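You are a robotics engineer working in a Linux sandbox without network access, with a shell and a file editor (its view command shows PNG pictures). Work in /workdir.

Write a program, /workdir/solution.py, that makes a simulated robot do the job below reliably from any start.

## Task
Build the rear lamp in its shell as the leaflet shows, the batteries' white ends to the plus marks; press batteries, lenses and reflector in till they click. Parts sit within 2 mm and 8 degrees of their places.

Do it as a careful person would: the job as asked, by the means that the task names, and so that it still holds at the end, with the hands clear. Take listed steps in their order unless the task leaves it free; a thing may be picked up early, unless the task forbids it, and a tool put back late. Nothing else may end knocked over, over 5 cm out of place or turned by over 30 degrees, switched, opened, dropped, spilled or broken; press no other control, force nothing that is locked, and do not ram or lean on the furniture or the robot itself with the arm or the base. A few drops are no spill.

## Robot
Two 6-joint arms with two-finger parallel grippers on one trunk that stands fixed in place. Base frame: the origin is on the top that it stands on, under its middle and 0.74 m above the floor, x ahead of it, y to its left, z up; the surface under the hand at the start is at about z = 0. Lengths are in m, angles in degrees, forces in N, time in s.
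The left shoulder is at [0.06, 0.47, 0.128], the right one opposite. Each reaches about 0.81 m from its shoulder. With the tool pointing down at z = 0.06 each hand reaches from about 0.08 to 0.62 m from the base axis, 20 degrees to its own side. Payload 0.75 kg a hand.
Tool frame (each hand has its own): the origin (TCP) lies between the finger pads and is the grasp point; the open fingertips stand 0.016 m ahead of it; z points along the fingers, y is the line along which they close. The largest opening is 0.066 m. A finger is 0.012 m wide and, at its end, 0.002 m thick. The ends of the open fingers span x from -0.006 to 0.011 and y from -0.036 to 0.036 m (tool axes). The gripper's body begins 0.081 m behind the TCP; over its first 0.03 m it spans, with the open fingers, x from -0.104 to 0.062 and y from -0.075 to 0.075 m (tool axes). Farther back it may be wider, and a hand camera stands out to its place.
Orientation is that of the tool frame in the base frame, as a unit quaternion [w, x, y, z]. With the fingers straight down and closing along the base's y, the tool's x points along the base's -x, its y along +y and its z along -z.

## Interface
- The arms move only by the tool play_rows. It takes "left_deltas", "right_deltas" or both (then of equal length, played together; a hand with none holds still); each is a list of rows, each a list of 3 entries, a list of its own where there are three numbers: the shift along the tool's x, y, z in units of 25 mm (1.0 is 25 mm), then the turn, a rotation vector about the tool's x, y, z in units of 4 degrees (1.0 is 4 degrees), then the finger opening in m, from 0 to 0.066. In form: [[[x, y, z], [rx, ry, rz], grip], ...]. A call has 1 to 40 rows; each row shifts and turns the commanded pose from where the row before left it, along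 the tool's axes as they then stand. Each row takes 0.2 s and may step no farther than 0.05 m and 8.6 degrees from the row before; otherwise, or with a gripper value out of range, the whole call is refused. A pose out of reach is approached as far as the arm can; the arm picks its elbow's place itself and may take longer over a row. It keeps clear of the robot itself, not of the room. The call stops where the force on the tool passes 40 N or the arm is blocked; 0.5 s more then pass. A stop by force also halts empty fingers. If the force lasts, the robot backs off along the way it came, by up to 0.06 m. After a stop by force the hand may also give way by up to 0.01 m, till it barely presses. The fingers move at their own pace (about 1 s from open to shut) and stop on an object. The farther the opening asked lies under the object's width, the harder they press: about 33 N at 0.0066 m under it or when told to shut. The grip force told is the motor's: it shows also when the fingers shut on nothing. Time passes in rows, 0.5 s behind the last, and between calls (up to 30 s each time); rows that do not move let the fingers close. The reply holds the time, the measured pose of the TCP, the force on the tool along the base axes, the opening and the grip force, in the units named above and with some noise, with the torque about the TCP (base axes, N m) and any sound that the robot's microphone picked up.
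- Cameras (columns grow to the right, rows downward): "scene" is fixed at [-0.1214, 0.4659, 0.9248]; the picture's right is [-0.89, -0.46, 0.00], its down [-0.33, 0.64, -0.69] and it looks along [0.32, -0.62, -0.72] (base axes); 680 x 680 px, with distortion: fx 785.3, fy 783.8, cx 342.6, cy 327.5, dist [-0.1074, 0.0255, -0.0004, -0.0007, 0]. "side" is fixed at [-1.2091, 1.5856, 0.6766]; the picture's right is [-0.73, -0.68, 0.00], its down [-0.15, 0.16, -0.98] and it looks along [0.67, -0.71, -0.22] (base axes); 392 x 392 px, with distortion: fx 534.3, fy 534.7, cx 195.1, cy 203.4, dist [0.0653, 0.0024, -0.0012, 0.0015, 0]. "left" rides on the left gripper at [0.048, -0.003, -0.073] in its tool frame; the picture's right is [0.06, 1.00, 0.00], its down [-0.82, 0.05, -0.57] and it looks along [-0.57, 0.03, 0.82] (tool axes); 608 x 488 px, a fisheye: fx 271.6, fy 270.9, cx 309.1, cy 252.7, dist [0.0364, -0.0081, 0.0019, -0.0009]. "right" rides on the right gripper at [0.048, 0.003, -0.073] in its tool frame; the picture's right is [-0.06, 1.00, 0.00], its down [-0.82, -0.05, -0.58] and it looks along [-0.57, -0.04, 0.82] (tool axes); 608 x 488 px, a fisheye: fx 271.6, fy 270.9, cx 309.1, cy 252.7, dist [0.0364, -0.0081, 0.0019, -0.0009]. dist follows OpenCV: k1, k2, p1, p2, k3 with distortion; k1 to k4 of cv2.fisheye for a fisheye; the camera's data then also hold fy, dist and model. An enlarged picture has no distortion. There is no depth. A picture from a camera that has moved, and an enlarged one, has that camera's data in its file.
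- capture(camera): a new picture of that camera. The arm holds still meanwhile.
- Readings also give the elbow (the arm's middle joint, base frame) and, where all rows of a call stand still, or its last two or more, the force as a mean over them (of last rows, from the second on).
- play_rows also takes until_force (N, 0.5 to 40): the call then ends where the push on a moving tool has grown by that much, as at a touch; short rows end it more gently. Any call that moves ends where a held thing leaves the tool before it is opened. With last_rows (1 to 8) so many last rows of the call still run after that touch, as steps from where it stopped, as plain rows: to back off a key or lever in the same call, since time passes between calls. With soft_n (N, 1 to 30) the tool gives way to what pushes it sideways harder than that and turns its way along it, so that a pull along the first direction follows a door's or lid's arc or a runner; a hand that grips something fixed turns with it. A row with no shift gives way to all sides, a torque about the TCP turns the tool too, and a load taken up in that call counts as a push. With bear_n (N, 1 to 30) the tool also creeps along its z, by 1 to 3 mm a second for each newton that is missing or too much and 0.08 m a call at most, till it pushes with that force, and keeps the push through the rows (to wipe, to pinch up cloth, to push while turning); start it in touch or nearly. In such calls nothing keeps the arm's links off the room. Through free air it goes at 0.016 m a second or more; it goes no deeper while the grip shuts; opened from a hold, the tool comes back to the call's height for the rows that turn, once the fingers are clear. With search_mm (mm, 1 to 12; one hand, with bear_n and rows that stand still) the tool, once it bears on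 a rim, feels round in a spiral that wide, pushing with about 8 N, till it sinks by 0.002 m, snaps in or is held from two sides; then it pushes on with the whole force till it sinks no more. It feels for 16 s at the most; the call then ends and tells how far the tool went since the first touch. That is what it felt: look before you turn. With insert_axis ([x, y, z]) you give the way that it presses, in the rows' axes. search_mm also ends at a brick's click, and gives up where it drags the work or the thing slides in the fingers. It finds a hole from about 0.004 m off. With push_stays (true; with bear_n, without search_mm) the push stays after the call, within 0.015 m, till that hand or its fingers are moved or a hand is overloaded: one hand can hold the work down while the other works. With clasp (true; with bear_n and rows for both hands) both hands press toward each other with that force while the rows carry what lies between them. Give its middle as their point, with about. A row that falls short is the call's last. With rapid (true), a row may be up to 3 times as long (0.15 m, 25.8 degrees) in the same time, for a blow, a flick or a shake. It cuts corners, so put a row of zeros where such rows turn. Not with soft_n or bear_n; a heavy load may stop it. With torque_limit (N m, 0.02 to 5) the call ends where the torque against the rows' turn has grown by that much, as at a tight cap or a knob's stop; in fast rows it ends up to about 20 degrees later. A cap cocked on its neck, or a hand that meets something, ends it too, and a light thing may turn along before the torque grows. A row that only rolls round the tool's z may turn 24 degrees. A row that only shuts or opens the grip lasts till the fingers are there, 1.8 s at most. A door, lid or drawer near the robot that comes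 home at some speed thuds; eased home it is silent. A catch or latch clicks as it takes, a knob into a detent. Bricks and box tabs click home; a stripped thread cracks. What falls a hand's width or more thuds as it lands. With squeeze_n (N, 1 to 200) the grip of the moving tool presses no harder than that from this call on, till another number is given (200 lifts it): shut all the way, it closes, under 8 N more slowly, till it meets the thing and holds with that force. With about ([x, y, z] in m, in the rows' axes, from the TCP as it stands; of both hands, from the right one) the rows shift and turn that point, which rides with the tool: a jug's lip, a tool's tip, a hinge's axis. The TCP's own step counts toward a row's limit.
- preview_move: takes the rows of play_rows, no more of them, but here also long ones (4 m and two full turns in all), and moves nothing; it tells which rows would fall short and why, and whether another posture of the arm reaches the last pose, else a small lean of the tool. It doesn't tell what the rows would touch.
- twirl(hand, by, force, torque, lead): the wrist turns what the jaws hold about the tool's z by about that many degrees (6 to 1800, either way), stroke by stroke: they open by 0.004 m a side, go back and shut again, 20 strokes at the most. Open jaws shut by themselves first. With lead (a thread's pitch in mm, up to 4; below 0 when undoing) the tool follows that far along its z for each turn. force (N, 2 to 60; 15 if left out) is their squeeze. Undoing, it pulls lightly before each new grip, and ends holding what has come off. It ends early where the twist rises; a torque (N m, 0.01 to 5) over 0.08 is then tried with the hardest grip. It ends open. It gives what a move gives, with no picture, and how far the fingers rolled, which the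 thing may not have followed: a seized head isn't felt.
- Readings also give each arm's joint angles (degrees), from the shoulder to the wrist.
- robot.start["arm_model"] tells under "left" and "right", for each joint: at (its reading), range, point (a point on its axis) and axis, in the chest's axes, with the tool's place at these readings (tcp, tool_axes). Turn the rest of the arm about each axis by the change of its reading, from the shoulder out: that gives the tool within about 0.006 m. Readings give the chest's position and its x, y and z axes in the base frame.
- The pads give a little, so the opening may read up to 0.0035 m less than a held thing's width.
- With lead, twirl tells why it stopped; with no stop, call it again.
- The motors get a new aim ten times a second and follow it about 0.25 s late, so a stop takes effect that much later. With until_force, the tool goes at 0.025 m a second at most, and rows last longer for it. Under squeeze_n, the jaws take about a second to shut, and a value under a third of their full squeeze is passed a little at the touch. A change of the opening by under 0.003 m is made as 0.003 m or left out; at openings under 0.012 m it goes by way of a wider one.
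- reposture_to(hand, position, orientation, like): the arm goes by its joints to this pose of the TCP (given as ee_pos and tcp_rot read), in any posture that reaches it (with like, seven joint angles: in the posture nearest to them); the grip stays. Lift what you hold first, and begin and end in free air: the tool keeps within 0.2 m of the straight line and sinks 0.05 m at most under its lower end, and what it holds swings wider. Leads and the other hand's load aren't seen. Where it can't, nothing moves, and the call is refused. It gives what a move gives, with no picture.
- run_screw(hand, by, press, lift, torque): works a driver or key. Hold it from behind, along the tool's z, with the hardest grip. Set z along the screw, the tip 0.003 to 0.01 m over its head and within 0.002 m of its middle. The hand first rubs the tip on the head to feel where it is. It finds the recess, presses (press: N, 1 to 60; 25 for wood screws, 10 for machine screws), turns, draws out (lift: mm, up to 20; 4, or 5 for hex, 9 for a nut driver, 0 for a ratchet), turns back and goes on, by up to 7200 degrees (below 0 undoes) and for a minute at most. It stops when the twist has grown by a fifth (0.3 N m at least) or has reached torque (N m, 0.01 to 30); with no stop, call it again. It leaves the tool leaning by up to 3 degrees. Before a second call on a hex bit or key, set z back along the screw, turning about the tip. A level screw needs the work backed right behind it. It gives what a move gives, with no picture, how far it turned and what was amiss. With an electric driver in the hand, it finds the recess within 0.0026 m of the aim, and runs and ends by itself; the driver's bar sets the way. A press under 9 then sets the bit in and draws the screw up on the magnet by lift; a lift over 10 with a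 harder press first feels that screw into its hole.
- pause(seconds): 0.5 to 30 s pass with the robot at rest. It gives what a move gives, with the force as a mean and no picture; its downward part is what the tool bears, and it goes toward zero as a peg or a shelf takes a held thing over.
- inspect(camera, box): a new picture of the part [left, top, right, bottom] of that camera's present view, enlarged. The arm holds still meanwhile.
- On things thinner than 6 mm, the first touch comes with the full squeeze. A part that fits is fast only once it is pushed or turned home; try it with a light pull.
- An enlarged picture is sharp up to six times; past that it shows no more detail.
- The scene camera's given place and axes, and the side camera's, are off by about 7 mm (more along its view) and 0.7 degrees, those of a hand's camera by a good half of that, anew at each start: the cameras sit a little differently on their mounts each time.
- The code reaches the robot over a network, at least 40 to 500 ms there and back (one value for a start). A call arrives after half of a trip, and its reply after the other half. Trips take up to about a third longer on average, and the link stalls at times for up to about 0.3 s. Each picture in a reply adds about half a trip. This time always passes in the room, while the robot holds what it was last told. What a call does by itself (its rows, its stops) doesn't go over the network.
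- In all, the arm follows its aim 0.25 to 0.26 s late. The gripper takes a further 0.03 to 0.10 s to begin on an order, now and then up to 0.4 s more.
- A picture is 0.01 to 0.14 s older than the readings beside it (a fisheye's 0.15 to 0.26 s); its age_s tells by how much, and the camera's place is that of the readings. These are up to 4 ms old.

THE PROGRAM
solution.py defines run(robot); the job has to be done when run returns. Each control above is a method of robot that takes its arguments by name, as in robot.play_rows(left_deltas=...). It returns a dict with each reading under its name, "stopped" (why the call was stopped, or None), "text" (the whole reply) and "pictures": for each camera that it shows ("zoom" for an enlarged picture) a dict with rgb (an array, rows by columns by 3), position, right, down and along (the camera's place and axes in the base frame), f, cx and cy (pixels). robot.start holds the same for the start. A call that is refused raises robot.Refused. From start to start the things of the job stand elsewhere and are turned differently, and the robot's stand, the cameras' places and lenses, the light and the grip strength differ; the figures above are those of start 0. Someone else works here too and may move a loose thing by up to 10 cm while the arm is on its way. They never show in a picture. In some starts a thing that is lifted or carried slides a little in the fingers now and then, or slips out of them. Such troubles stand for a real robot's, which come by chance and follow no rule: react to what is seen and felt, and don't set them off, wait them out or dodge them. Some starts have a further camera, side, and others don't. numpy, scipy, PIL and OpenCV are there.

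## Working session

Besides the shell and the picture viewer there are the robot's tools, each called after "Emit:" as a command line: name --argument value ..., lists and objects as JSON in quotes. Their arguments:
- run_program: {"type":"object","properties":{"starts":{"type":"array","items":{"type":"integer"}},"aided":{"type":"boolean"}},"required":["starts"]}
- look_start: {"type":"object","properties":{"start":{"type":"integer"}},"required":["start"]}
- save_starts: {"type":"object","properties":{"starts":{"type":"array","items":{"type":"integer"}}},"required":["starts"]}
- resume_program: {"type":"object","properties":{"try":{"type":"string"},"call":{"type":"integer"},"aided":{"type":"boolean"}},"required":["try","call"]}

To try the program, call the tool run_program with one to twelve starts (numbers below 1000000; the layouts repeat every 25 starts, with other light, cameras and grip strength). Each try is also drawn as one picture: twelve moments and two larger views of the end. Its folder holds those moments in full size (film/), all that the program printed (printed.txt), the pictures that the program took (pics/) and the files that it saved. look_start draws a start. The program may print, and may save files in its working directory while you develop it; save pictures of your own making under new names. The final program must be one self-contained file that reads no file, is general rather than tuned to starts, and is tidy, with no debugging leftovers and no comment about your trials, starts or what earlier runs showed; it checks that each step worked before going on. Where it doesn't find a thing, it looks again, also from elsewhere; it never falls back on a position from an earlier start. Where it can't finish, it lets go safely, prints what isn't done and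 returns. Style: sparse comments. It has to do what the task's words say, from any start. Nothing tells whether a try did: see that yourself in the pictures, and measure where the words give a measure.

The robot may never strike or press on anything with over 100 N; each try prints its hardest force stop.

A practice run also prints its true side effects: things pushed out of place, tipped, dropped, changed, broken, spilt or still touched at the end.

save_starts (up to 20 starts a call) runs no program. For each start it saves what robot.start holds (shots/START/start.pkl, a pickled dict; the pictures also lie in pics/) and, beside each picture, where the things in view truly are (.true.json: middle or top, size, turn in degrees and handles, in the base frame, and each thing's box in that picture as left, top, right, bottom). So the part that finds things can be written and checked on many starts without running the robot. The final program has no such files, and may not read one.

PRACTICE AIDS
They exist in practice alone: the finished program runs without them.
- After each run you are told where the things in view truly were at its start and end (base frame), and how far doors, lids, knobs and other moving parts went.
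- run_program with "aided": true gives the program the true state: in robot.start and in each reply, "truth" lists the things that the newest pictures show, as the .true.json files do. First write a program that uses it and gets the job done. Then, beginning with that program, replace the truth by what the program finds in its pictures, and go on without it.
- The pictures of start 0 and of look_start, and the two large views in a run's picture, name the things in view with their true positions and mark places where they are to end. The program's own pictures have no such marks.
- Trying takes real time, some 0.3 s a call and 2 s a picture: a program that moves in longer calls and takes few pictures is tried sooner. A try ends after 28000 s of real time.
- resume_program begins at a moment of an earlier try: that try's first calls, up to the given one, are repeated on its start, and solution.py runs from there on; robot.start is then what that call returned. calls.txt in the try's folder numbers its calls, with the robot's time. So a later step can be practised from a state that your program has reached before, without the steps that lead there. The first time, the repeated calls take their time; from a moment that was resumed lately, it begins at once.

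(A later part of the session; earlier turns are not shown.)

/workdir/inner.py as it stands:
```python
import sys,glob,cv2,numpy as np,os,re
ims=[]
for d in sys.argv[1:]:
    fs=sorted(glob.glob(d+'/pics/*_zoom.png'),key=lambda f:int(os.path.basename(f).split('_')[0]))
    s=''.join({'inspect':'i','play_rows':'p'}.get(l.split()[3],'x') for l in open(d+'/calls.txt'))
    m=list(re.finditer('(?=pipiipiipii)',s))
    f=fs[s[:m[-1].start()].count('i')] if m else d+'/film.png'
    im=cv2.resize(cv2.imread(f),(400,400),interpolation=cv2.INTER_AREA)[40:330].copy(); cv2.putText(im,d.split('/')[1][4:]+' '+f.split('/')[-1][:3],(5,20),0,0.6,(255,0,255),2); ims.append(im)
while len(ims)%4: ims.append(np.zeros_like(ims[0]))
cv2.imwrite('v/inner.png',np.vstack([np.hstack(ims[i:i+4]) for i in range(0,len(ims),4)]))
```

Emit:
resume_program --try "083_start280" --call 148

```text
start 280: the program ran to its end; ended at 789 s after 152 calls; force stops 0; side effects: none; picture: runs/084_start280/film.png
truly, at the start (base frame, m): circuit board middle [0.229, -0.167, 0.01], turned -24.0 degrees; mirror cup middle [0.135, -0.376, 0.005], turned 42.0 degrees; mirror cup middle [0.354, -0.359, 0.009], turned 85.0 degrees; lamp button middle [0.425, -0.157, 0.01], turned 107.0 degrees; battery middle [0.239, -0.281, 0.009], turned -68.0 degrees; side lens middle [0.094, -0.117, 0.003], turned 32.0 degrees; battery middle [0.279, -0.346, 0.009], turned -88.0 degrees; side lens middle [0.4, -0.33, 0.007], turned 157.0 degrees; lamp lens middle [0.373, -0.044, 0.015], turned -53.0 degrees; reflector middle [0.394, -0.442, 0.014], turned 56.0 degrees; lamp shell middle [0.33, -0.21, 0.012], turned -90.0 degrees; new jockey wheel middle [0.238, 0.355, 0.015], turned -90.0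 degrees; cage plate middle [0.44, 0.222, 0.014], turned -90.0 degrees; new jockey wheel middle [0.238, 0.27, 0.015], turned -90.0 degrees; leaflet middle [0.629, 0.25, 0.133], turned -90.0 degrees; leaflet middle [0.61, -0.262, 0.133], turned -91.0 degrees
truly, at the end (base frame, m): circuit board middle [0.22, -0.165, 0.01], turned -27.0 degrees; mirror cup middle [0.135, -0.376, 0.005], turned 42.0 degrees; mirror cup middle [0.354, -0.359, 0.009], turned 85.0 degrees; lamp button middle [0.425, -0.157, 0.01], turned 107.0 degrees; battery middle [0.317, -0.186, 0.017], turned -90.0 degrees; side lens middle [0.094, -0.117, 0.003], turned 32.0 degrees; battery middle [0.317, -0.235, 0.016], turned -90.0 degrees; side lens middle [0.4, -0.33, 0.007], turned 157.0 degrees; lamp lens middle [0.373, -0.044, 0.015], turned -53.0 degrees; reflector middle [0.394, -0.442, 0.014], turned 56.0 degrees; lamp shell middle [0.33, -0.21, 0.012], turned -90.0 degrees; leaflet middle [0.61, -0.262, 0.133], turned -91.0 degrees; new jockey wheel middle [0.238, 0.355, 0.015], turned -90.0 degrees; scrap tray middle [0.295, 0.082, 0.011], turned -90.0 degrees; worn jockey wheel middle [0.47, 0.053, 0.003], turned -90.0 degrees; cage plate middle [0.44, 0.222, 0.014], turned -90.0 degrees
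The rear lamp is built.
```

```bash
cd /workdir && grep -v "SLID\|saw\|held\|  shell\|low " runs/084_start280/log.txt | cut -c1-190 | head -60
```

```text
  0 spot 1.2444682 [ 322.13 -221.66   10.  ] 2
  1   first 0.76 [ 0.08  0.53 -0.49 -1.77  2.67 -1.34]
  1 facing [44.94 16.94]
 10 fingers 0.93 [ 1.98 -0.77 -0.58  0.03  0.1  -0.22]
 19   ways [(0.19, [0.0, -1.0, 0.0]), (0.05, [-0.0, 1.0, -0.1])]
 19   preview [ 32.59  -0.53 134.88  -7.21  52.27 -54.05] every row is in reach
 19 battery [ 288.2  -347.52    9.31] cost 2.62 tilt 7.12
 19 TAKE battery 0 cost 2.62 at [ -51.75 -136.67    3.24] grip [  -1.     -0.03   -0.      0.     -0.12   -0.99  -51.6  -142.47    0.95]
 20   over 0.70 [-0.34 -0.17  0.92  0.3   0.02  0.32]
 20   at [-0.48  0.01 -1.35 -0.18  0.03  0.1 ] [0.7 0.3 2.8]
 20   at [0.16 1.05 0.17 0.31 0.06 0.15] [1.6 0.6 2.4]
 20   at [ 0.16  0.55  0.7  -0.05 -0.21  0.13] [-4.5 -2.   0.5]
 20   width 9.20 32.80 [-0.25  0.53  0.61 -0.09 -0.13  0.13]
 25    REPLY ['heard: snap'] None
 26   ways [(0.25, [-0.0, 1.0, 0.1]), (0.23, [0.0, -1.0, -0.0])]
 27   ways [(0.31, [0.0, 1.0, 0.1]), (0.19, [-0.0, -1.0, -0.0])]
 27   preview [ 49.13  15.27 111.86  -1.21  57.43 140.47] every row is in reach
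 27 battery [ 304.83 -190.08    9.79] cost 37.12 tilt 1.94
 27   preview [ 47.22  13.21 115.16   3.    52.47 135.98] every row is in reach
 27   preview [  48.15   12.46  115.21    3.45   53.08 -133.34] every row is in reach
 27   restage 7.98 0.01
 27 TAKE battery 2 cost 7.98 at [-34.26  20.67   4.07] grip [ -0.01  -1.    -0.06   0.     0.06  -1.   -36.76  20.6    5.89]
 28   over 0.46 [ 0.01 -0.24  0.74  0.44  0.02 -0.35]
 28   at [-1.2  -0.28 -1.13  0.05  0.22  0.07] [2.  0.9 3.5]
 28   at [ 0.44  0.21  0.63 -0.07 -0.05  0.05] [1.5 2.  2.2]
 28   width 43.30 32.90 [ 0.62 -0.33  0.71 -0.24 -0.09 -0.13]
 31   ways [(0.02, [-1.0, -0.0, 0.0]), (-0.03, [1.0, 0.0, 0.0])]
 32   ways [(0.07, [-1.0, -0.0, 0.0]), (0.03, [1.0, 0.0, 0.2])]
 33   ways [(0.16, [-1.0, -0.0, 0.1]), (-0.02, [1.0, 0.0, -0.1])]
 33   preview [  51.09    3.96  128.93    1.12   50.29 -129.57] every row is in reach
 33 battery [ 249.39 -236.82    7.8 ] cost 0.04 tilt 0.29
 33 TAKE battery 0 cost 0.04 at [-89.95 -25.75   1.89] grip [ -0.    -1.    -0.    -0.     0.    -1.   -89.96 -25.74  -0.61]
 34   over 0.59 [-1.04  0.11 -1.09  0.06 -1.41  0.62]
 34   at [ 0.14  0.07 -1.6   0.03  0.06 -0.14] [ 0.2 -0.6 11.2]
 34   width 8.90 33.20 [ 0.04 -0.25 -1.51 -0.22 -0.12 -0.09]
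 39    REPLY ['heard: snap'] None
 39 END 785.00
```

```bash
cd /workdir && ./final.sh && cp solution.py old/final6.py && rm -rf old/src_1510 && cp -r src old/src_1510 && diff old/final5.py solution.py; wc -l solution.py
```

```text
once: ['run', '__post_init__']
lines 1879 longest 130 over130 0
513a514,519
> def by_the_ends(length, middle, depth, cost):
>     """Holds of a round part that lies on its side. Those off centre are for one that lies against something."""
>     aims = [pose((x, 0, middle)) @ aim for x in (0, 3, 5) for aim in END_ON]
>     return Grasp(length, ANY, aims, depth, cost + np.repeat((0, 0.7, 1.7), 2))
> 
> 
532c538
<               (Grasp(11.6, ANY, at(7.5), 3), Grasp(12, ANY, pose(6 * Z) @ END_ON, 2, 2.5)), lean=50, entry=4.5)
---
>               (Grasp(11.6, ANY, at(7.5), 3), by_the_ends(12, 6, 2, 2.5)), lean=50, entry=4.5)
535c541
<                 Grasp(44.3, ANY, END_ON, 2.5, 1.3)), lean=20, entry=8, release=-2, press=(16, 0))
---
>                 by_the_ends(44.3, 0, 2.5, 1.3)), lean=20, entry=8, release=-2, press=(16, 0))
1028c1034
<             others.append(Box(self.shell, (-29, -68, 0), (29, 68, RIM), 3))
---
>             others.append(Box(self.shell, (-29, -68, -RIM), (29, 68, RIM), 3))
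1031c1037
<         return sum(6 * np.clip(1 - other.distance(fingers).min(-1) / other.room, 0, 2) ** 2
---
>         return sum(6 * np.clip(1 - other.distance(fingers).min(-1) / other.room, 0, 3) ** 2
1879 solution.py
```

Emit:
run_program --starts '[263,264,265,266,267,268,269,270,271,272,273,274]'

```text
start 263: the program ran to its end; ended at 1180 s after 620 calls; force stops 0; side effects: none; picture: runs/085_start263/film.png
truly, at the start (base frame, m): circuit board middle [0.165, -0.224, 0.008], turned 62.0 degrees; mirror cup middle [0.334, -0.497, 0.005], turned -72.0 degrees; mirror cup middle [0.314, -0.372, 0.009], turned 91.0 degrees; lamp button middle [0.259, -0.156, 0.01], turned -134.0 degrees; battery middle [0.233, -0.337, 0.009], turned -93.0 degrees; side lens middle [0.456, -0.227, 0.007], turned -30.0 degrees; battery middle [0.25, -0.276, 0.009], turned -100.0 degrees; side lens middle [0.164, -0.12, 0.003], turned -91.0 degrees; lamp lens middle [0.353, -0.039, 0.015], turned 96.0 degrees; reflector middle [0.429, -0.331, 0.015], turned -103.0 degrees; lamp shell middle [0.33, -0.21, 0.012], turned -90.0 degrees; new jockey wheel middle [0.238, 0.355, 0.015], turned -90.0 degrees; cage plate middle [0.44, 0.222, 0.014], turned -90.0 degrees; new jockey wheel middle [0.238, 0.27, 0.015], turned -90.0 degrees; leaflet middle [0.629, 0.25, 0.133], turned -90.0 degrees; thumb nut middle [0.277, 0.188, 0.013], turned -90.0 degrees
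truly, at the end (base frame, m): circuit board middle [0.344, -0.209, 0.018], turned -90.0 degrees; mirror cup middle [0.344, -0.231, 0.019], turned 168.0 degrees; mirror cup middle [0.344, -0.187, 0.019], turned -150.0 degrees; lamp button middle [0.344, -0.209, 0.027], turned 16.0 degrees; battery middle [0.316, -0.185, 0.016], turned -90.0 degrees; side lens middle [0.33, -0.148, 0.018], turned 90.0 degrees; battery middle [0.317, -0.234, 0.016], turned -90.0 degrees; side lens middle [0.33, -0.271, 0.018], turned -90.0 degrees; lamp lens middle [0.344, -0.209, 0.018], turned 90.0 degrees; reflector middle [0.316, -0.209, 0.018], turned -90.0 degrees; lamp shell middle [0.33, -0.209, 0.012], turned -90.0 degrees; new jockey wheel middle [0.238, 0.355, 0.015], turned -90.0 degrees; leaflet middle [0.603, -0.245, 0.133], turned -93.0 degrees; cage plate middle [0.44, 0.222, 0.014], turned -90.0 degrees; new jockey wheel middle [0.238, 0.27, 0.015], turned -90.0 degrees; leaflet middle [0.629, 0.25, 0.133], turned -90.0 degrees
The rear lamp is built.

start 264: the program ran to its end; ended at 1115 s after 603 calls; force stops 0; side effects: none; picture: runs/085_start264/film.png
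truly, at the start (base frame, m): circuit board middle [0.103, -0.235, 0.006], turned 113.0 degrees; mirror cup middle [0.291, 0.001, 0.007], turned -57.0 degrees; mirror cup middle [0.265, -0.042, 0.009], turned -126.0 degrees; lamp button middle [0.249, -0.187, 0.01], turned -27.0 degrees; battery middle [0.346, -0.347, 0.009], turned -98.0 degrees; side lens middle [0.428, -0.255, 0.007], turned 33.0 degrees; battery middle [0.313, -0.341, 0.009], turned -84.0 degrees; side lens middle [0.508, -0.003, 0.003], turned 78.0 degrees; lamp lens middle [0.423, -0.119, 0.015], turned -91.0 degrees; reflector middle [0.296, -0.085, 0.015], turned 180.0 degrees; new jockey wheel middle [0.238, 0.355, 0.015], turned -90.0 degrees; lamp shell middle [0.33, -0.21, 0.012], turned -90.0 degrees; cage plate middle [0.44, 0.222, 0.014], turned -90.0 degrees; new jockey wheel middle [0.238, 0.27, 0.015], turned -90.0 degrees; leaflet middle [0.629, 0.25, 0.133], turned -90.0 degrees; leaflet middle [0.594, -0.27, 0.133], turned -92.0 degrees
truly, at the end (base frame, m): circuit board middle [0.344, -0.209, 0.018], turned -90.0 degrees; mirror cup middle [0.344, -0.187, 0.019], turned -36.0 degrees; mirror cup middle [0.344, -0.231, 0.019], turned 39.0 degrees; lamp button middle [0.344, -0.209, 0.027], turned -57.0 degrees; battery middle [0.317, -0.185, 0.016], turned -90.0 degrees; side lens middle [0.33, -0.271, 0.018], turned -90.0 degrees; side lens middle [0.33, -0.148, 0.018], turned 90.0 degrees; lamp lens middle [0.344, -0.21, 0.018], turned -90.0 degrees; reflector middle [0.317, -0.21, 0.018], turned -90.0 degrees; lamp shell middle [0.33, -0.21, 0.012], turned -90.0 degrees; new jockey wheel middle [0.238, 0.355, 0.015], turned -90.0 degrees; leaflet middle [0.594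, -0.27, 0.133], turned -92.0 degrees; cage plate middle [0.44, 0.222, 0.014], turned -90.0 degrees; new jockey wheel middle [0.238, 0.27, 0.015], turned -90.0 degrees; leaflet middle [0.629, 0.25, 0.133], turned -90.0 degrees; thumb nut middle [0.277, 0.188, 0.013], turned -90.0 degrees
Trying again: something is in the way of the fingers.
The rear lamp is built.

start 265: the program ran to its end; ended at 897 s after 547 calls; force stops 0; side effects: none; picture: runs/085_start265/film.png
truly, at the start (base frame, m): circuit board middle [0.25, -0.26, 0.01], turned 108.0 degrees; mirror cup middle [0.273, -0.01, 0.009], turned -109.0 degrees; mirror cup middle [0.237, -0.007, 0.009], turned -169.0 degrees; lamp button middle [0.148, -0.284, 0.006], turned -151.0 degrees; battery middle [0.218, -0.355, 0.014], turned -90.0 degrees; side lens middle [0.421, -0.2, 0.007], turned -13.0 degrees; battery middle [0.263, -0.364, 0.014], turned -97.0 degrees; side lens middle [0.267, -0.114, 0.007], turned -178.0 degrees; lamp lens middle [0.455, -0.049, 0.015], turned 97.0 degrees; reflector middle [0.355, -0.356, 0.015], turned -156.0 degrees; new jockey wheel middle [0.238, 0.355, 0.015], turned -90.0 degrees; cage plate middle [0.44, 0.222, 0.014], turned -90.0 degrees; new jockey wheel middle [0.238, 0.27, 0.015], turned -90.0 degrees; leaflet middle [0.629, 0.25, 0.133], turned -90.0 degrees; thumb nut middle [0.277, 0.188, 0.013], turned -90.0 degrees; lamp shell middle [0.33, -0.21, 0.012], turned -90.0 degrees
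truly, at the end (base frame, m): circuit board middle [0.344, -0.209, 0.018], turned -90.0 degrees; mirror cup middle [0.344, -0.187, 0.019], turned -111.0 degrees; mirror cup middle [0.345, -0.231, 0.019], turned -6.0 degrees; lamp button middle [0.344, -0.209, 0.027], turned 104.0 degrees; battery middle [0.317, -0.234, 0.016], turned -89.0 degrees; side lens middle [0.331, -0.271, 0.018], turned -90.0 degrees; battery middle [0.317, -0.185, 0.016], turned -90.0 degrees; side lens middle [0.331, -0.148, 0.018], turned 90.0 degrees; lamp lens middle [0.344, -0.209, 0.018], turned 90.0 degrees; reflector middle [0.317, -0.209, 0.018], turned -90.0 degrees; lamp shell middle [0.331, -0.209, 0.012], turned -90.0 degrees; new jockey wheel middle [0.238, 0.355, 0.015], turned -90.0 degrees; cage plate middle [0.44, 0.222, 0.014], turned -90.0 degrees; new jockey wheel middle [0.238, 0.27, 0.015], turned -90.0 degrees; leaflet middle [0.629, 0.25, 0.133], turned -90.0 degrees; leaflet middle [0.615, -0.292, 0.133], turned -88.0 degrees
The rear lamp is built.

start 266: the program ran to its end; ended at 863 s after 532 calls; force stops 0; side effects: none; picture: runs/085_start266/film.png
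truly, at the start (base frame, m): circuit board middle [0.069, -0.196, 0.006], turned -139.0 degrees; mirror cup middle [0.431, -0.029, 0.009], turned 103.0 degrees; mirror cup middle [0.258, -0.224, 0.009], turned 92.0 degrees; lamp button middle [0.322, -0.109, 0.01], turned -97.0 degrees; battery middle [0.297, -0.353, 0.009], turned -102.0 degrees; side lens middle [0.387, -0.097, 0.007], turned -44.0 degrees; battery middle [0.262, -0.355, 0.014], turned -90.0 degrees; side lens middle [0.358, -0.334, 0.007], turned 47.0 degrees; lamp lens middle [0.133, -0.047, 0.011], turned 3.0 degrees; reflector middle [0.388, -0.423, 0.014], turned -126.0 degrees; new jockey wheel middle [0.238, 0.355, 0.015], turned -90.0 degrees; lamp shell middle [0.33, -0.21, 0.012], turned -90.0 degrees; cage plate middle [0.44, 0.222, 0.014], turned -90.0 degrees; new jockey wheel middle [0.238, 0.27, 0.015], turned -90.0 degrees; leaflet middle [0.629, 0.25, 0.133], turned -90.0 degrees; thumb nut middle [0.277, 0.188, 0.013], turned -90.0 degrees
truly, at the end (base frame, m): circuit board middle [0.344, -0.21, 0.018], turned -90.0 degrees; mirror cup middle [0.344, -0.187, 0.019], turned 149.0 degrees; mirror cup middle [0.344, -0.231, 0.019], turned 46.0 degrees; lamp button middle [0.344, -0.209, 0.027], turned 171.0 degrees; battery middle [0.316, -0.234, 0.016], turned -90.0 degrees; side lens middle [0.33, -0.148, 0.018], turned 89.0 degrees; battery middle [0.317, -0.185, 0.016], turned -90.0 degrees; side lens middle [0.33, -0.271, 0.018], turned -90.0 degrees; lamp lens middle [0.344, -0.21, 0.018], turned 90.0 degrees; reflector middle [0.316, -0.21, 0.018], turned -90.0 degrees; lamp shell middle [0.33, -0.21, 0.012], turned -90.0 degrees; new jockey wheel middle [0.238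, 0.355, 0.015], turned -90.0 degrees; leaflet middle [0.628, -0.237, 0.133], turned -91.0 degrees; cage plate middle [0.44, 0.222, 0.014], turned -90.0 degrees; new jockey wheel middle [0.238, 0.27, 0.015], turned -90.0 degrees; leaflet middle [0.629, 0.25, 0.133], turned -90.0 degrees
The rear lamp is built.

start 267: the program ran to its end; ended at 1064 s after 624 calls; force stops 0; side effects: none; picture: runs/085_start267/film.png
truly, at the start (base frame, m): circuit board middle [0.181, -0.144, 0.006], turned -90.0 degrees; mirror cup middle [0.339, -0.079, 0.009], turned 162.0 degrees; mirror cup middle [0.506, -0.063, 0.005], turned -89.0 degrees; lamp button middle [0.289, -0.442, 0.006], turned -38.0 degrees; battery middle [0.236, -0.237, 0.009], turned -105.0 degrees; side lens middle [0.185, -0.352, 0.006], turned 180.0 degrees; battery middle [0.364, -0.359, 0.009], turned -91.0 degrees; side lens middle [0.416, -0.18, 0.007], turned 138.0 degrees; lamp lens middle [0.407, -0.325, 0.015], turned 100.0 degrees; reflector middle [0.097, -0.205, 0.011], turned 126.0 degrees; lamp shell middle [0.33, -0.21, 0.012], turned -90.0 degrees; new jockey wheel middle [0.238, 0.355, 0.015], turned -90.0 degrees; cage plate middle [0.44, 0.222, 0.014], turned -90.0 degrees; new jockey wheel middle [0.238, 0.27, 0.015], turned -90.0 degrees; leaflet middle [0.629, 0.25, 0.133], turned -90.0 degrees; thumb nut middle [0.277, 0.188, 0.013], turned -90.0 degrees
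truly, at the end (base frame, m): circuit board middle [0.345, -0.209, 0.018], turned -90.0 degrees; mirror cup middle [0.344, -0.187, 0.019], turned 118.0 degrees; mirror cup middle [0.344, -0.231, 0.019], turned 15.0 degrees; lamp button middle [0.345, -0.209, 0.027], turned -112.0 degrees; battery middle [0.317, -0.234, 0.016], turned -90.0 degrees; side lens middle [0.331, -0.271, 0.018], turned -90.0 degrees; battery middle [0.317, -0.185, 0.016], turned -90.0 degrees; side lens middle [0.331, -0.148, 0.018], turned 90.0 degrees; lamp lens middle [0.344, -0.209, 0.018], turned -90.0 degrees; reflector middle [0.317, -0.209, 0.018], turned 90.0 degrees; lamp shell middle [0.331, -0.209, 0.012], turned -90.0 degrees; new jockey wheel middle [0.238, 0.355, 0.015], turned -90.0 degrees; cage plate middle [0.44, 0.222, 0.014], turned -90.0 degrees; new jockey wheel middle [0.238, 0.27, 0.015], turned -90.0 degrees; leaflet middle [0.629, 0.25, 0.133], turned -90.0 degrees; leaflet middle [0.632, -0.204, 0.133], turned -91.0 degrees
Trying again: the side lens has gone.
The rear lamp is built.

start 268: the program ran to its end; ended at 1245 s after 694 calls; force stops 0; side effects: none; picture: runs/085_start268/film.png
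truly, at the start (base frame, m): circuit board middle [0.139, -0.1, 0.006], turned 89.0 degrees; mirror cup middle [0.258, -0.171, 0.009], turned -149.0 degrees; mirror cup middle [0.317, -0.051, 0.009], turned 143.0 degrees; lamp button middle [0.402, -0.449, 0.006], turned 168.0 degrees; battery middle [0.235, -0.373, 0.009], turned -91.0 degrees; side lens middle [0.102, -0.296, 0.003], turned 164.0 degrees; battery middle [0.337, -0.347, 0.009], turned -104.0 degrees; side lens middle [0.259, -0.292, 0.007], turned 77.0 degrees; lamp lens middle [0.436, -0.044, 0.015], turned 77.0 degrees; reflector middle [0.458, -0.338, 0.015], turned -81.0 degrees; new jockey wheel middle [0.238, 0.355, 0.015], turned -90.0 degrees; cage plate middle [0.44, 0.222, 0.014], turned -90.0 degrees; new jockey wheel middle [0.238, 0.27, 0.015], turned -90.0 degrees; leaflet middle [0.629, 0.25, 0.133], turned -90.0 degrees; leaflet middle [0.599, -0.299, 0.133], turned -91.0 degrees; lamp shell middle [0.33, -0.21, 0.012], turned -90.0 degrees
truly, at the end (base frame, m): circuit board middle [0.345, -0.209, 0.018], turned -90.0 degrees; mirror cup middle [0.344, -0.231, 0.019], turned 121.0 degrees; lamp button middle [0.344, -0.209, 0.027], turned -162.0 degrees; battery middle [0.317, -0.185, 0.016], turned -90.0 degrees; side lens middle [0.331, -0.148, 0.018], turned 90.0 degrees; battery middle [0.317, -0.234, 0.016], turned -90.0 degrees; side lens middle [0.331, -0.271, 0.018], turned -90.0 degrees; lamp lens middle [0.344, -0.209, 0.018], turned -90.0 degrees; reflector middle [0.317, -0.209, 0.018], turned -90.0 degrees; lamp shell middle [0.331, -0.209, 0.012], turned -90.0 degrees; new jockey wheel middle [0.238, 0.355, 0.015], turned -90.0 degrees; cage plate middle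 [0.44, 0.222, 0.014], turned -90.0 degrees; new jockey wheel middle [0.238, 0.27, 0.015], turned -90.0 degrees; leaflet middle [0.599, -0.299, 0.133], turned -91.0 degrees; leaflet middle [0.629, 0.25, 0.133], turned -90.0 degrees; thumb nut middle [0.277, 0.188, 0.013], turned -90.0 degrees
Trying again: the battery has gone.
Trying again: the battery has gone.
The rear lamp is built.

start 269: the program ran to its end; ended at 1134 s after 633 calls; force stops 0; side effects: none; picture: runs/085_start269/film.png
truly, at the start (base frame, m): circuit board middle [0.277, -0.034, 0.015], turned -30.0 degrees; mirror cup middle [0.122, -0.072, 0.005], turned 94.0 degrees; mirror cup middle [0.297, -0.32, 0.009], turned -87.0 degrees; lamp button middle [0.41, -0.377, 0.01], turned -91.0 degrees; battery middle [0.219, -0.335, 0.014], turned -90.0 degrees; side lens middle [0.082, -0.232, 0.003], turned -77.0 degrees; battery middle [0.317, -0.37, 0.009], turned -105.0 degrees; side lens middle [0.406, -0.116, 0.007], turned 135.0 degrees; lamp lens middle [0.112, -0.164, 0.011], turned -167.0 degrees; reflector middle [0.115, -0.32, 0.011], turned 133.0 degrees; new jockey wheel middle [0.238, 0.355, 0.015], turned -90.0 degrees; cage plate middle [0.44, 0.222, 0.014], turned -90.0 degrees; new jockey wheel middle [0.238, 0.27, 0.015], turned -90.0 degrees; leaflet middle [0.629, 0.25, 0.133], turned -90.0 degrees; thumb nut middle [0.277, 0.188, 0.013], turned -90.0 degrees; leaflet middle [0.595, -0.306, 0.133], turned -94.0 degrees
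truly, at the end (base frame, m): circuit board middle [0.344, -0.209, 0.018], turned -90.0 degrees; mirror cup middle [0.345, -0.231, 0.019], turned 125.0 degrees; lamp button middle [0.345, -0.209, 0.027], turned -151.0 degrees; battery middle [0.317, -0.185, 0.017], turned -90.0 degrees; side lens middle [0.331, -0.148, 0.018], turned 90.0 degrees; battery middle [0.317, -0.234, 0.016], turned -90.0 degrees; side lens middle [0.33, -0.271, 0.018], turned -90.0 degrees; lamp lens middle [0.344, -0.209, 0.018], turned -90.0 degrees; reflector middle [0.317, -0.209, 0.018], turned -90.0 degrees; lamp shell middle [0.33, -0.209, 0.012], turned -90.0 degrees; new jockey wheel middle [0.238, 0.355, 0.015], turned -90.0 degrees; cage plate middle [0.44, 0.222, 0.014], turned -90.0 degrees; new jockey wheel middle [0.238, 0.27, 0.015], turned -90.0 degrees; leaflet middle [0.595, -0.306, 0.133], turned -94.0 degrees; leaflet middle [0.629, 0.25, 0.133], turned -90.0 degrees; thumb nut middle [0.277, 0.188, 0.013], turned -90.0 degrees
The rear lamp is built.

start 270: the program ran to its end; ended at 962 s after 534 calls; force stops 0; side effects: none; picture: runs/085_start270/film.png
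truly, at the start (base frame, m): circuit board middle [0.169, -0.211, 0.006], turned -83.0 degrees; mirror cup middle [0.252, -0.276, 0.009], turned 45.0 degrees; mirror cup middle [0.406, -0.25, 0.009], turned -71.0 degrees; lamp button middle [0.264, -0.074, 0.01], turned -161.0 degrees; battery middle [0.218, -0.355, 0.014], turned -90.0 degrees; side lens middle [0.407, -0.187, 0.007], turned -48.0 degrees; battery middle [0.332, -0.348, 0.009], turned -67.0 degrees; side lens middle [0.437, -0.405, 0.007], turned -78.0 degrees; lamp lens middle [0.421, -0.085, 0.015], turned -68.0 degrees; reflector middle [0.296, -0.427, 0.014], turned -21.0 degrees; scrap tray middle [0.295, 0.082, 0.011], turned -90.0 degrees; thumb nut middle [0.277, 0.188, 0.013], turned -90.0 degrees; worn jockey wheel middle [0.47, 0.053, 0.003], turned -90.0 degrees; thumb nut middle [0.222, 0.188, 0.013], turned -90.0 degrees; lamp shell middle [0.33, -0.21, 0.012], turned -90.0 degrees; worn jockey wheel middle [0.47, 0.115, 0.003], turned -90.0 degrees
truly, at the end (base frame, m): circuit board middle [0.344, -0.21, 0.018], turned -90.0 degrees; mirror cup middle [0.345, -0.232, 0.019], turned -106.0 degrees; mirror cup middle [0.344, -0.187, 0.019], turned -176.0 degrees; lamp button middle [0.344, -0.21, 0.027], turned 19.0 degrees; battery middle [0.317, -0.185, 0.016], turned -90.0 degrees; side lens middle [0.331, -0.148, 0.018], turned 90.0 degrees; battery middle [0.317, -0.234, 0.016], turned -90.0 degrees; side lens middle [0.331, -0.271, 0.018], turned -90.0 degrees; lamp lens middle [0.344, -0.209, 0.018], turned -90.0 degrees; reflector middle [0.317, -0.209, 0.018], turned -90.0 degrees; new jockey wheel middle [0.238, 0.355, 0.015], turned -90.0 degrees; lamp shell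 middle [0.331, -0.209, 0.012], turned -90.0 degrees; new jockey wheel middle [0.238, 0.27, 0.015], turned -90.0 degrees; thumb nut middle [0.277, 0.188, 0.013], turned -90.0 degrees; thumb nut middle [0.222, 0.188, 0.013], turned -90.0 degrees; cage plate middle [0.44, 0.222, 0.014], turned -90.0 degrees
The rear lamp is built.

start 271: the program ran to its end; ended at 998 s after 537 calls; force stops 0; side effects: none; picture: runs/085_start271/film.png
truly, at the start (base frame, m): circuit board middle [0.189, -0.139, 0.016], turned -113.0 degrees; mirror cup middle [0.224, -0.272, 0.009], turned -11.0 degrees; mirror cup middle [0.109, -0.123, 0.005], turned 161.0 degrees; lamp button middle [0.356, -0.254, 0.01], turned -9.0 degrees; battery middle [0.18, -0.285, 0.009], turned -111.0 degrees; side lens middle [0.363, -0.217, 0.007], turned -92.0 degrees; battery middle [0.263, -0.397, 0.009], turned -71.0 degrees; side lens middle [0.37, -0.151, 0.007], turned 130.0 degrees; lamp lens middle [0.359, -0.071, 0.015], turned 26.0 degrees; reflector middle [0.339, -0.454, 0.015], turned 55.0 degrees; lamp shell middle [0.28, -0.26, 0.012], turned -90.0 degrees; leaflet middle [0.544, -0.281, 0.133], turned -90.0 degrees; new jockey wheel middle [0.188, 0.305, 0.015], turned -90.0 degrees; leaflet middle [0.579, 0.2, 0.133], turned -90.0 degrees; cage plate middle [0.39, 0.172, 0.014], turned -90.0 degrees; new jockey wheel middle [0.188, 0.22, 0.015], turned -90.0 degrees
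truly, at the end (base frame, m): circuit board middle [0.294, -0.259, 0.018], turned -90.0 degrees; lamp button middle [0.295, -0.259, 0.027], turned -39.0 degrees; battery middle [0.267, -0.284, 0.016], turned -90.0 degrees; side lens middle [0.28, -0.198, 0.018], turned 91.0 degrees; side lens middle [0.281, -0.321, 0.018], turned -90.0 degrees; lamp lens middle [0.294, -0.26, 0.018], turned 90.0 degrees; reflector middle [0.267, -0.26, 0.018], turned 90.0 degrees; lamp shell middle [0.28, -0.26, 0.012], turned -90.0 degrees; leaflet middle [0.544, -0.281, 0.133], turned -90.0 degrees; new jockey wheel middle [0.188, 0.305, 0.015], turned -90.0 degrees; leaflet middle [0.579, 0.2, 0.133], turned -90.0 degrees; cage plate middle [0.39, 0.172, 0.014], turned -90.0 degrees; new jockey wheel middle [0.188, 0.22, 0.015], turned -90.0 degrees; worn jockey wheel middle [0.42, 0.003, 0.003], turned -90.0 degrees; sixteen-tooth cog middle [0.118, 0.66, 0.021], turned -90.0 degrees; scrap tray middle [0.245, 0.032, 0.011], turned -90.0 degrees
The rear lamp is built.

start 272: the program ran to its end; ended at 988 s after 595 calls; force stops 0; side effects: none; picture: runs/085_start272/film.png
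truly, at the start (base frame, m): circuit board middle [0.322, -0.08, 0.016], turned -56.0 degrees; mirror cup middle [0.223, -0.194, 0.009], turned 73.0 degrees; mirror cup middle [0.402, 0.042, 0.005], turned -32.0 degrees; lamp button middle [0.423, 0.01, 0.006], turned 92.0 degrees; battery middle [0.236, -0.291, 0.009], turned -82.0 degrees; side lens middle [0.406, -0.242, 0.007], turned 14.0 degrees; battery middle [0.38, -0.349, 0.009], turned -86.0 degrees; side lens middle [0.436, -0.184, 0.007], turned -115.0 degrees; lamp lens middle [0.413, -0.084, 0.015], turned 80.0 degrees; reflector middle [0.113, -0.29, 0.011], turned 142.0 degrees; new jockey wheel middle [0.238, 0.355, 0.015], turned -90.0 degrees; cage plate middle [0.44, 0.222, 0.014], turned -90.0 degrees; new jockey wheel middle [0.238, 0.27, 0.015], turned -90.0 degrees; leaflet middle [0.629, 0.25, 0.133], turned -90.0 degrees; lamp shell middle [0.33, -0.21, 0.012], turned -90.0 degrees; thumb nut middle [0.277, 0.188, 0.013], turned -90.0 degrees
truly, at the end (base frame, m): circuit board middle [0.344, -0.209, 0.018], turned -90.0 degrees; mirror cup middle [0.344, -0.187, 0.019], turned 43.0 degrees; mirror cup middle [0.344, -0.231, 0.019], turned 0.0 degrees; lamp button middle [0.344, -0.209, 0.027], turned -179.0 degrees; battery middle [0.317, -0.185, 0.017], turned -90.0 degrees; side lens middle [0.33, -0.148, 0.018], turned 90.0 degrees; battery middle [0.317, -0.234, 0.016], turned -90.0 degrees; side lens middle [0.33, -0.271, 0.018], turned -91.0 degrees; lamp lens middle [0.344, -0.21, 0.018], turned 90.0 degrees; reflector middle [0.317, -0.21, 0.018], turned -90.0 degrees; lamp shell middle [0.33, -0.21, 0.012], turned -90.0 degrees; new jockey wheel middle [0.238, 0.355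, 0.015], turned -90.0 degrees; cage plate middle [0.44, 0.222, 0.014], turned -90.0 degrees; new jockey wheel middle [0.238, 0.27, 0.015], turned -90.0 degrees; leaflet middle [0.598, -0.242, 0.133], turned -93.0 degrees; leaflet middle [0.629, 0.25, 0.133], turned -90.0 degrees
The rear lamp is built.

start 273: the program ran to its end; ended at 1180 s after 637 calls; force stops 0; side effects: none; picture: runs/085_start273/film.png
truly, at the start (base frame, m): circuit board middle [0.184, -0.086, 0.01], turned -9.0 degrees; mirror cup middle [0.355, 0.006, 0.005], turned 34.0 degrees; mirror cup middle [0.094, -0.072, 0.005], turned -43.0 degrees; lamp button middle [0.305, -0.312, 0.01], turned 103.0 degrees; battery middle [0.245, -0.268, 0.009], turned -87.0 degrees; side lens middle [0.422, -0.119, 0.007], turned -80.0 degrees; battery middle [0.262, -0.355, 0.014], turned -90.0 degrees; side lens middle [0.43, -0.041, 0.007], turned 122.0 degrees; lamp lens middle [0.422, -0.255, 0.015], turned 85.0 degrees; reflector middle [0.34, -0.421, 0.015], turned 103.0 degrees; new jockey wheel middle [0.238, 0.355, 0.015], turned -90.0 degrees; cage plate middle [0.44, 0.222, 0.014], turned -90.0 degrees; new jockey wheel middle [0.238, 0.27, 0.015], turned -90.0 degrees; leaflet middle [0.629, 0.25, 0.133], turned -90.0 degrees; thumb nut middle [0.277, 0.188, 0.013], turned -90.0 degrees; sixteen-tooth cog middle [0.168, 0.71, 0.021], turned -90.0 degrees
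truly, at the end (base frame, m): circuit board middle [0.344, -0.21, 0.018], turned -90.0 degrees; mirror cup middle [0.344, -0.232, 0.019], turned 137.0 degrees; lamp button middle [0.344, -0.21, 0.027], turned 89.0 degrees; battery middle [0.317, -0.185, 0.016], turned -90.0 degrees; side lens middle [0.331, -0.271, 0.018], turned -90.0 degrees; battery middle [0.317, -0.234, 0.016], turned -90.0 degrees; side lens middle [0.331, -0.148, 0.018], turned 90.0 degrees; lamp lens middle [0.344, -0.209, 0.018], turned 90.0 degrees; reflector middle [0.317, -0.209, 0.018], turned -90.0 degrees; lamp shell middle [0.331, -0.209, 0.012], turned -90.0 degrees; new jockey wheel middle [0.238, 0.355, 0.015], turned -90.0 degrees; cage plate middle [0.44, 0.222, 0.014], turned -90.0 degrees; new jockey wheel middle [0.238, 0.27, 0.015], turned -90.0 degrees; leaflet middle [0.604, -0.239, 0.133], turned -86.0 degrees; leaflet middle [0.629, 0.25, 0.133], turned -90.0 degrees; thumb nut middle [0.277, 0.188, 0.013], turned -90.0 degrees
The rear lamp is built.

start 274: the program ran to its end; ended at 1019 s after 604 calls; force stops 0; side effects: none; picture: runs/085_start274/film.png
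truly, at the start (base frame, m): circuit board middle [0.207, -0.04, 0.016], turned -79.0 degrees; mirror cup middle [0.316, -0.423, 0.005], turned -172.0 degrees; mirror cup middle [0.407, -0.322, 0.009], turned 80.0 degrees; lamp button middle [0.274, -0.171, 0.01], turned -75.0 degrees; battery middle [0.341, -0.349, 0.009], turned -117.0 degrees; side lens middle [0.143, -0.106, 0.003], turned 126.0 degrees; battery middle [0.292, -0.362, 0.009], turned -98.0 degrees; side lens middle [0.125, -0.217, 0.003], turned -126.0 degrees; lamp lens middle [0.233, -0.271, 0.015], turned 146.0 degrees; reflector middle [0.424, -0.219, 0.015], turned 127.0 degrees; scrap tray middle [0.295, 0.082, 0.011], turned -90.0 degrees; thumb nut middle [0.277, 0.188, 0.013], turned -90.0 degrees; worn jockey wheel middle [0.47, 0.053, 0.003], turned -90.0 degrees; thumb nut middle [0.222, 0.188, 0.013], turned -90.0 degrees; worn jockey wheel middle [0.47, 0.115, 0.003], turned -90.0 degrees; lamp shell middle [0.33, -0.21, 0.012], turned -90.0 degrees
truly, at the end (base frame, m): circuit board middle [0.344, -0.209, 0.018], turned -90.0 degrees; mirror cup middle [0.345, -0.231, 0.019], turned 100.0 degrees; mirror cup middle [0.344, -0.187, 0.019], turned 46.0 degrees; lamp button middle [0.344, -0.209, 0.027], turned 59.0 degrees; battery middle [0.317, -0.234, 0.016], turned -90.0 degrees; side lens middle [0.331, -0.148, 0.018], turned 90.0 degrees; battery middle [0.317, -0.185, 0.017], turned -90.0 degrees; side lens middle [0.33, -0.271, 0.018], turned -90.0 degrees; lamp lens middle [0.344, -0.209, 0.018], turned -90.0 degrees; reflector middle [0.317, -0.209, 0.018], turned 90.0 degrees; new jockey wheel middle [0.238, 0.355, 0.015], turned -90.0 degrees; lamp shell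 middle [0.33, -0.209, 0.012], turned -90.0 degrees; new jockey wheel middle [0.238, 0.27, 0.015], turned -90.0 degrees; thumb nut middle [0.277, 0.188, 0.013], turned -90.0 degrees; thumb nut middle [0.222, 0.188, 0.013], turned -90.0 degrees; cage plate middle [0.44, 0.222, 0.014], turned -90.0 degrees
The rear lamp is built.
```

```bash
cd /workdir && python3 inner.py runs/085_start*
```

```text
(no output)
```

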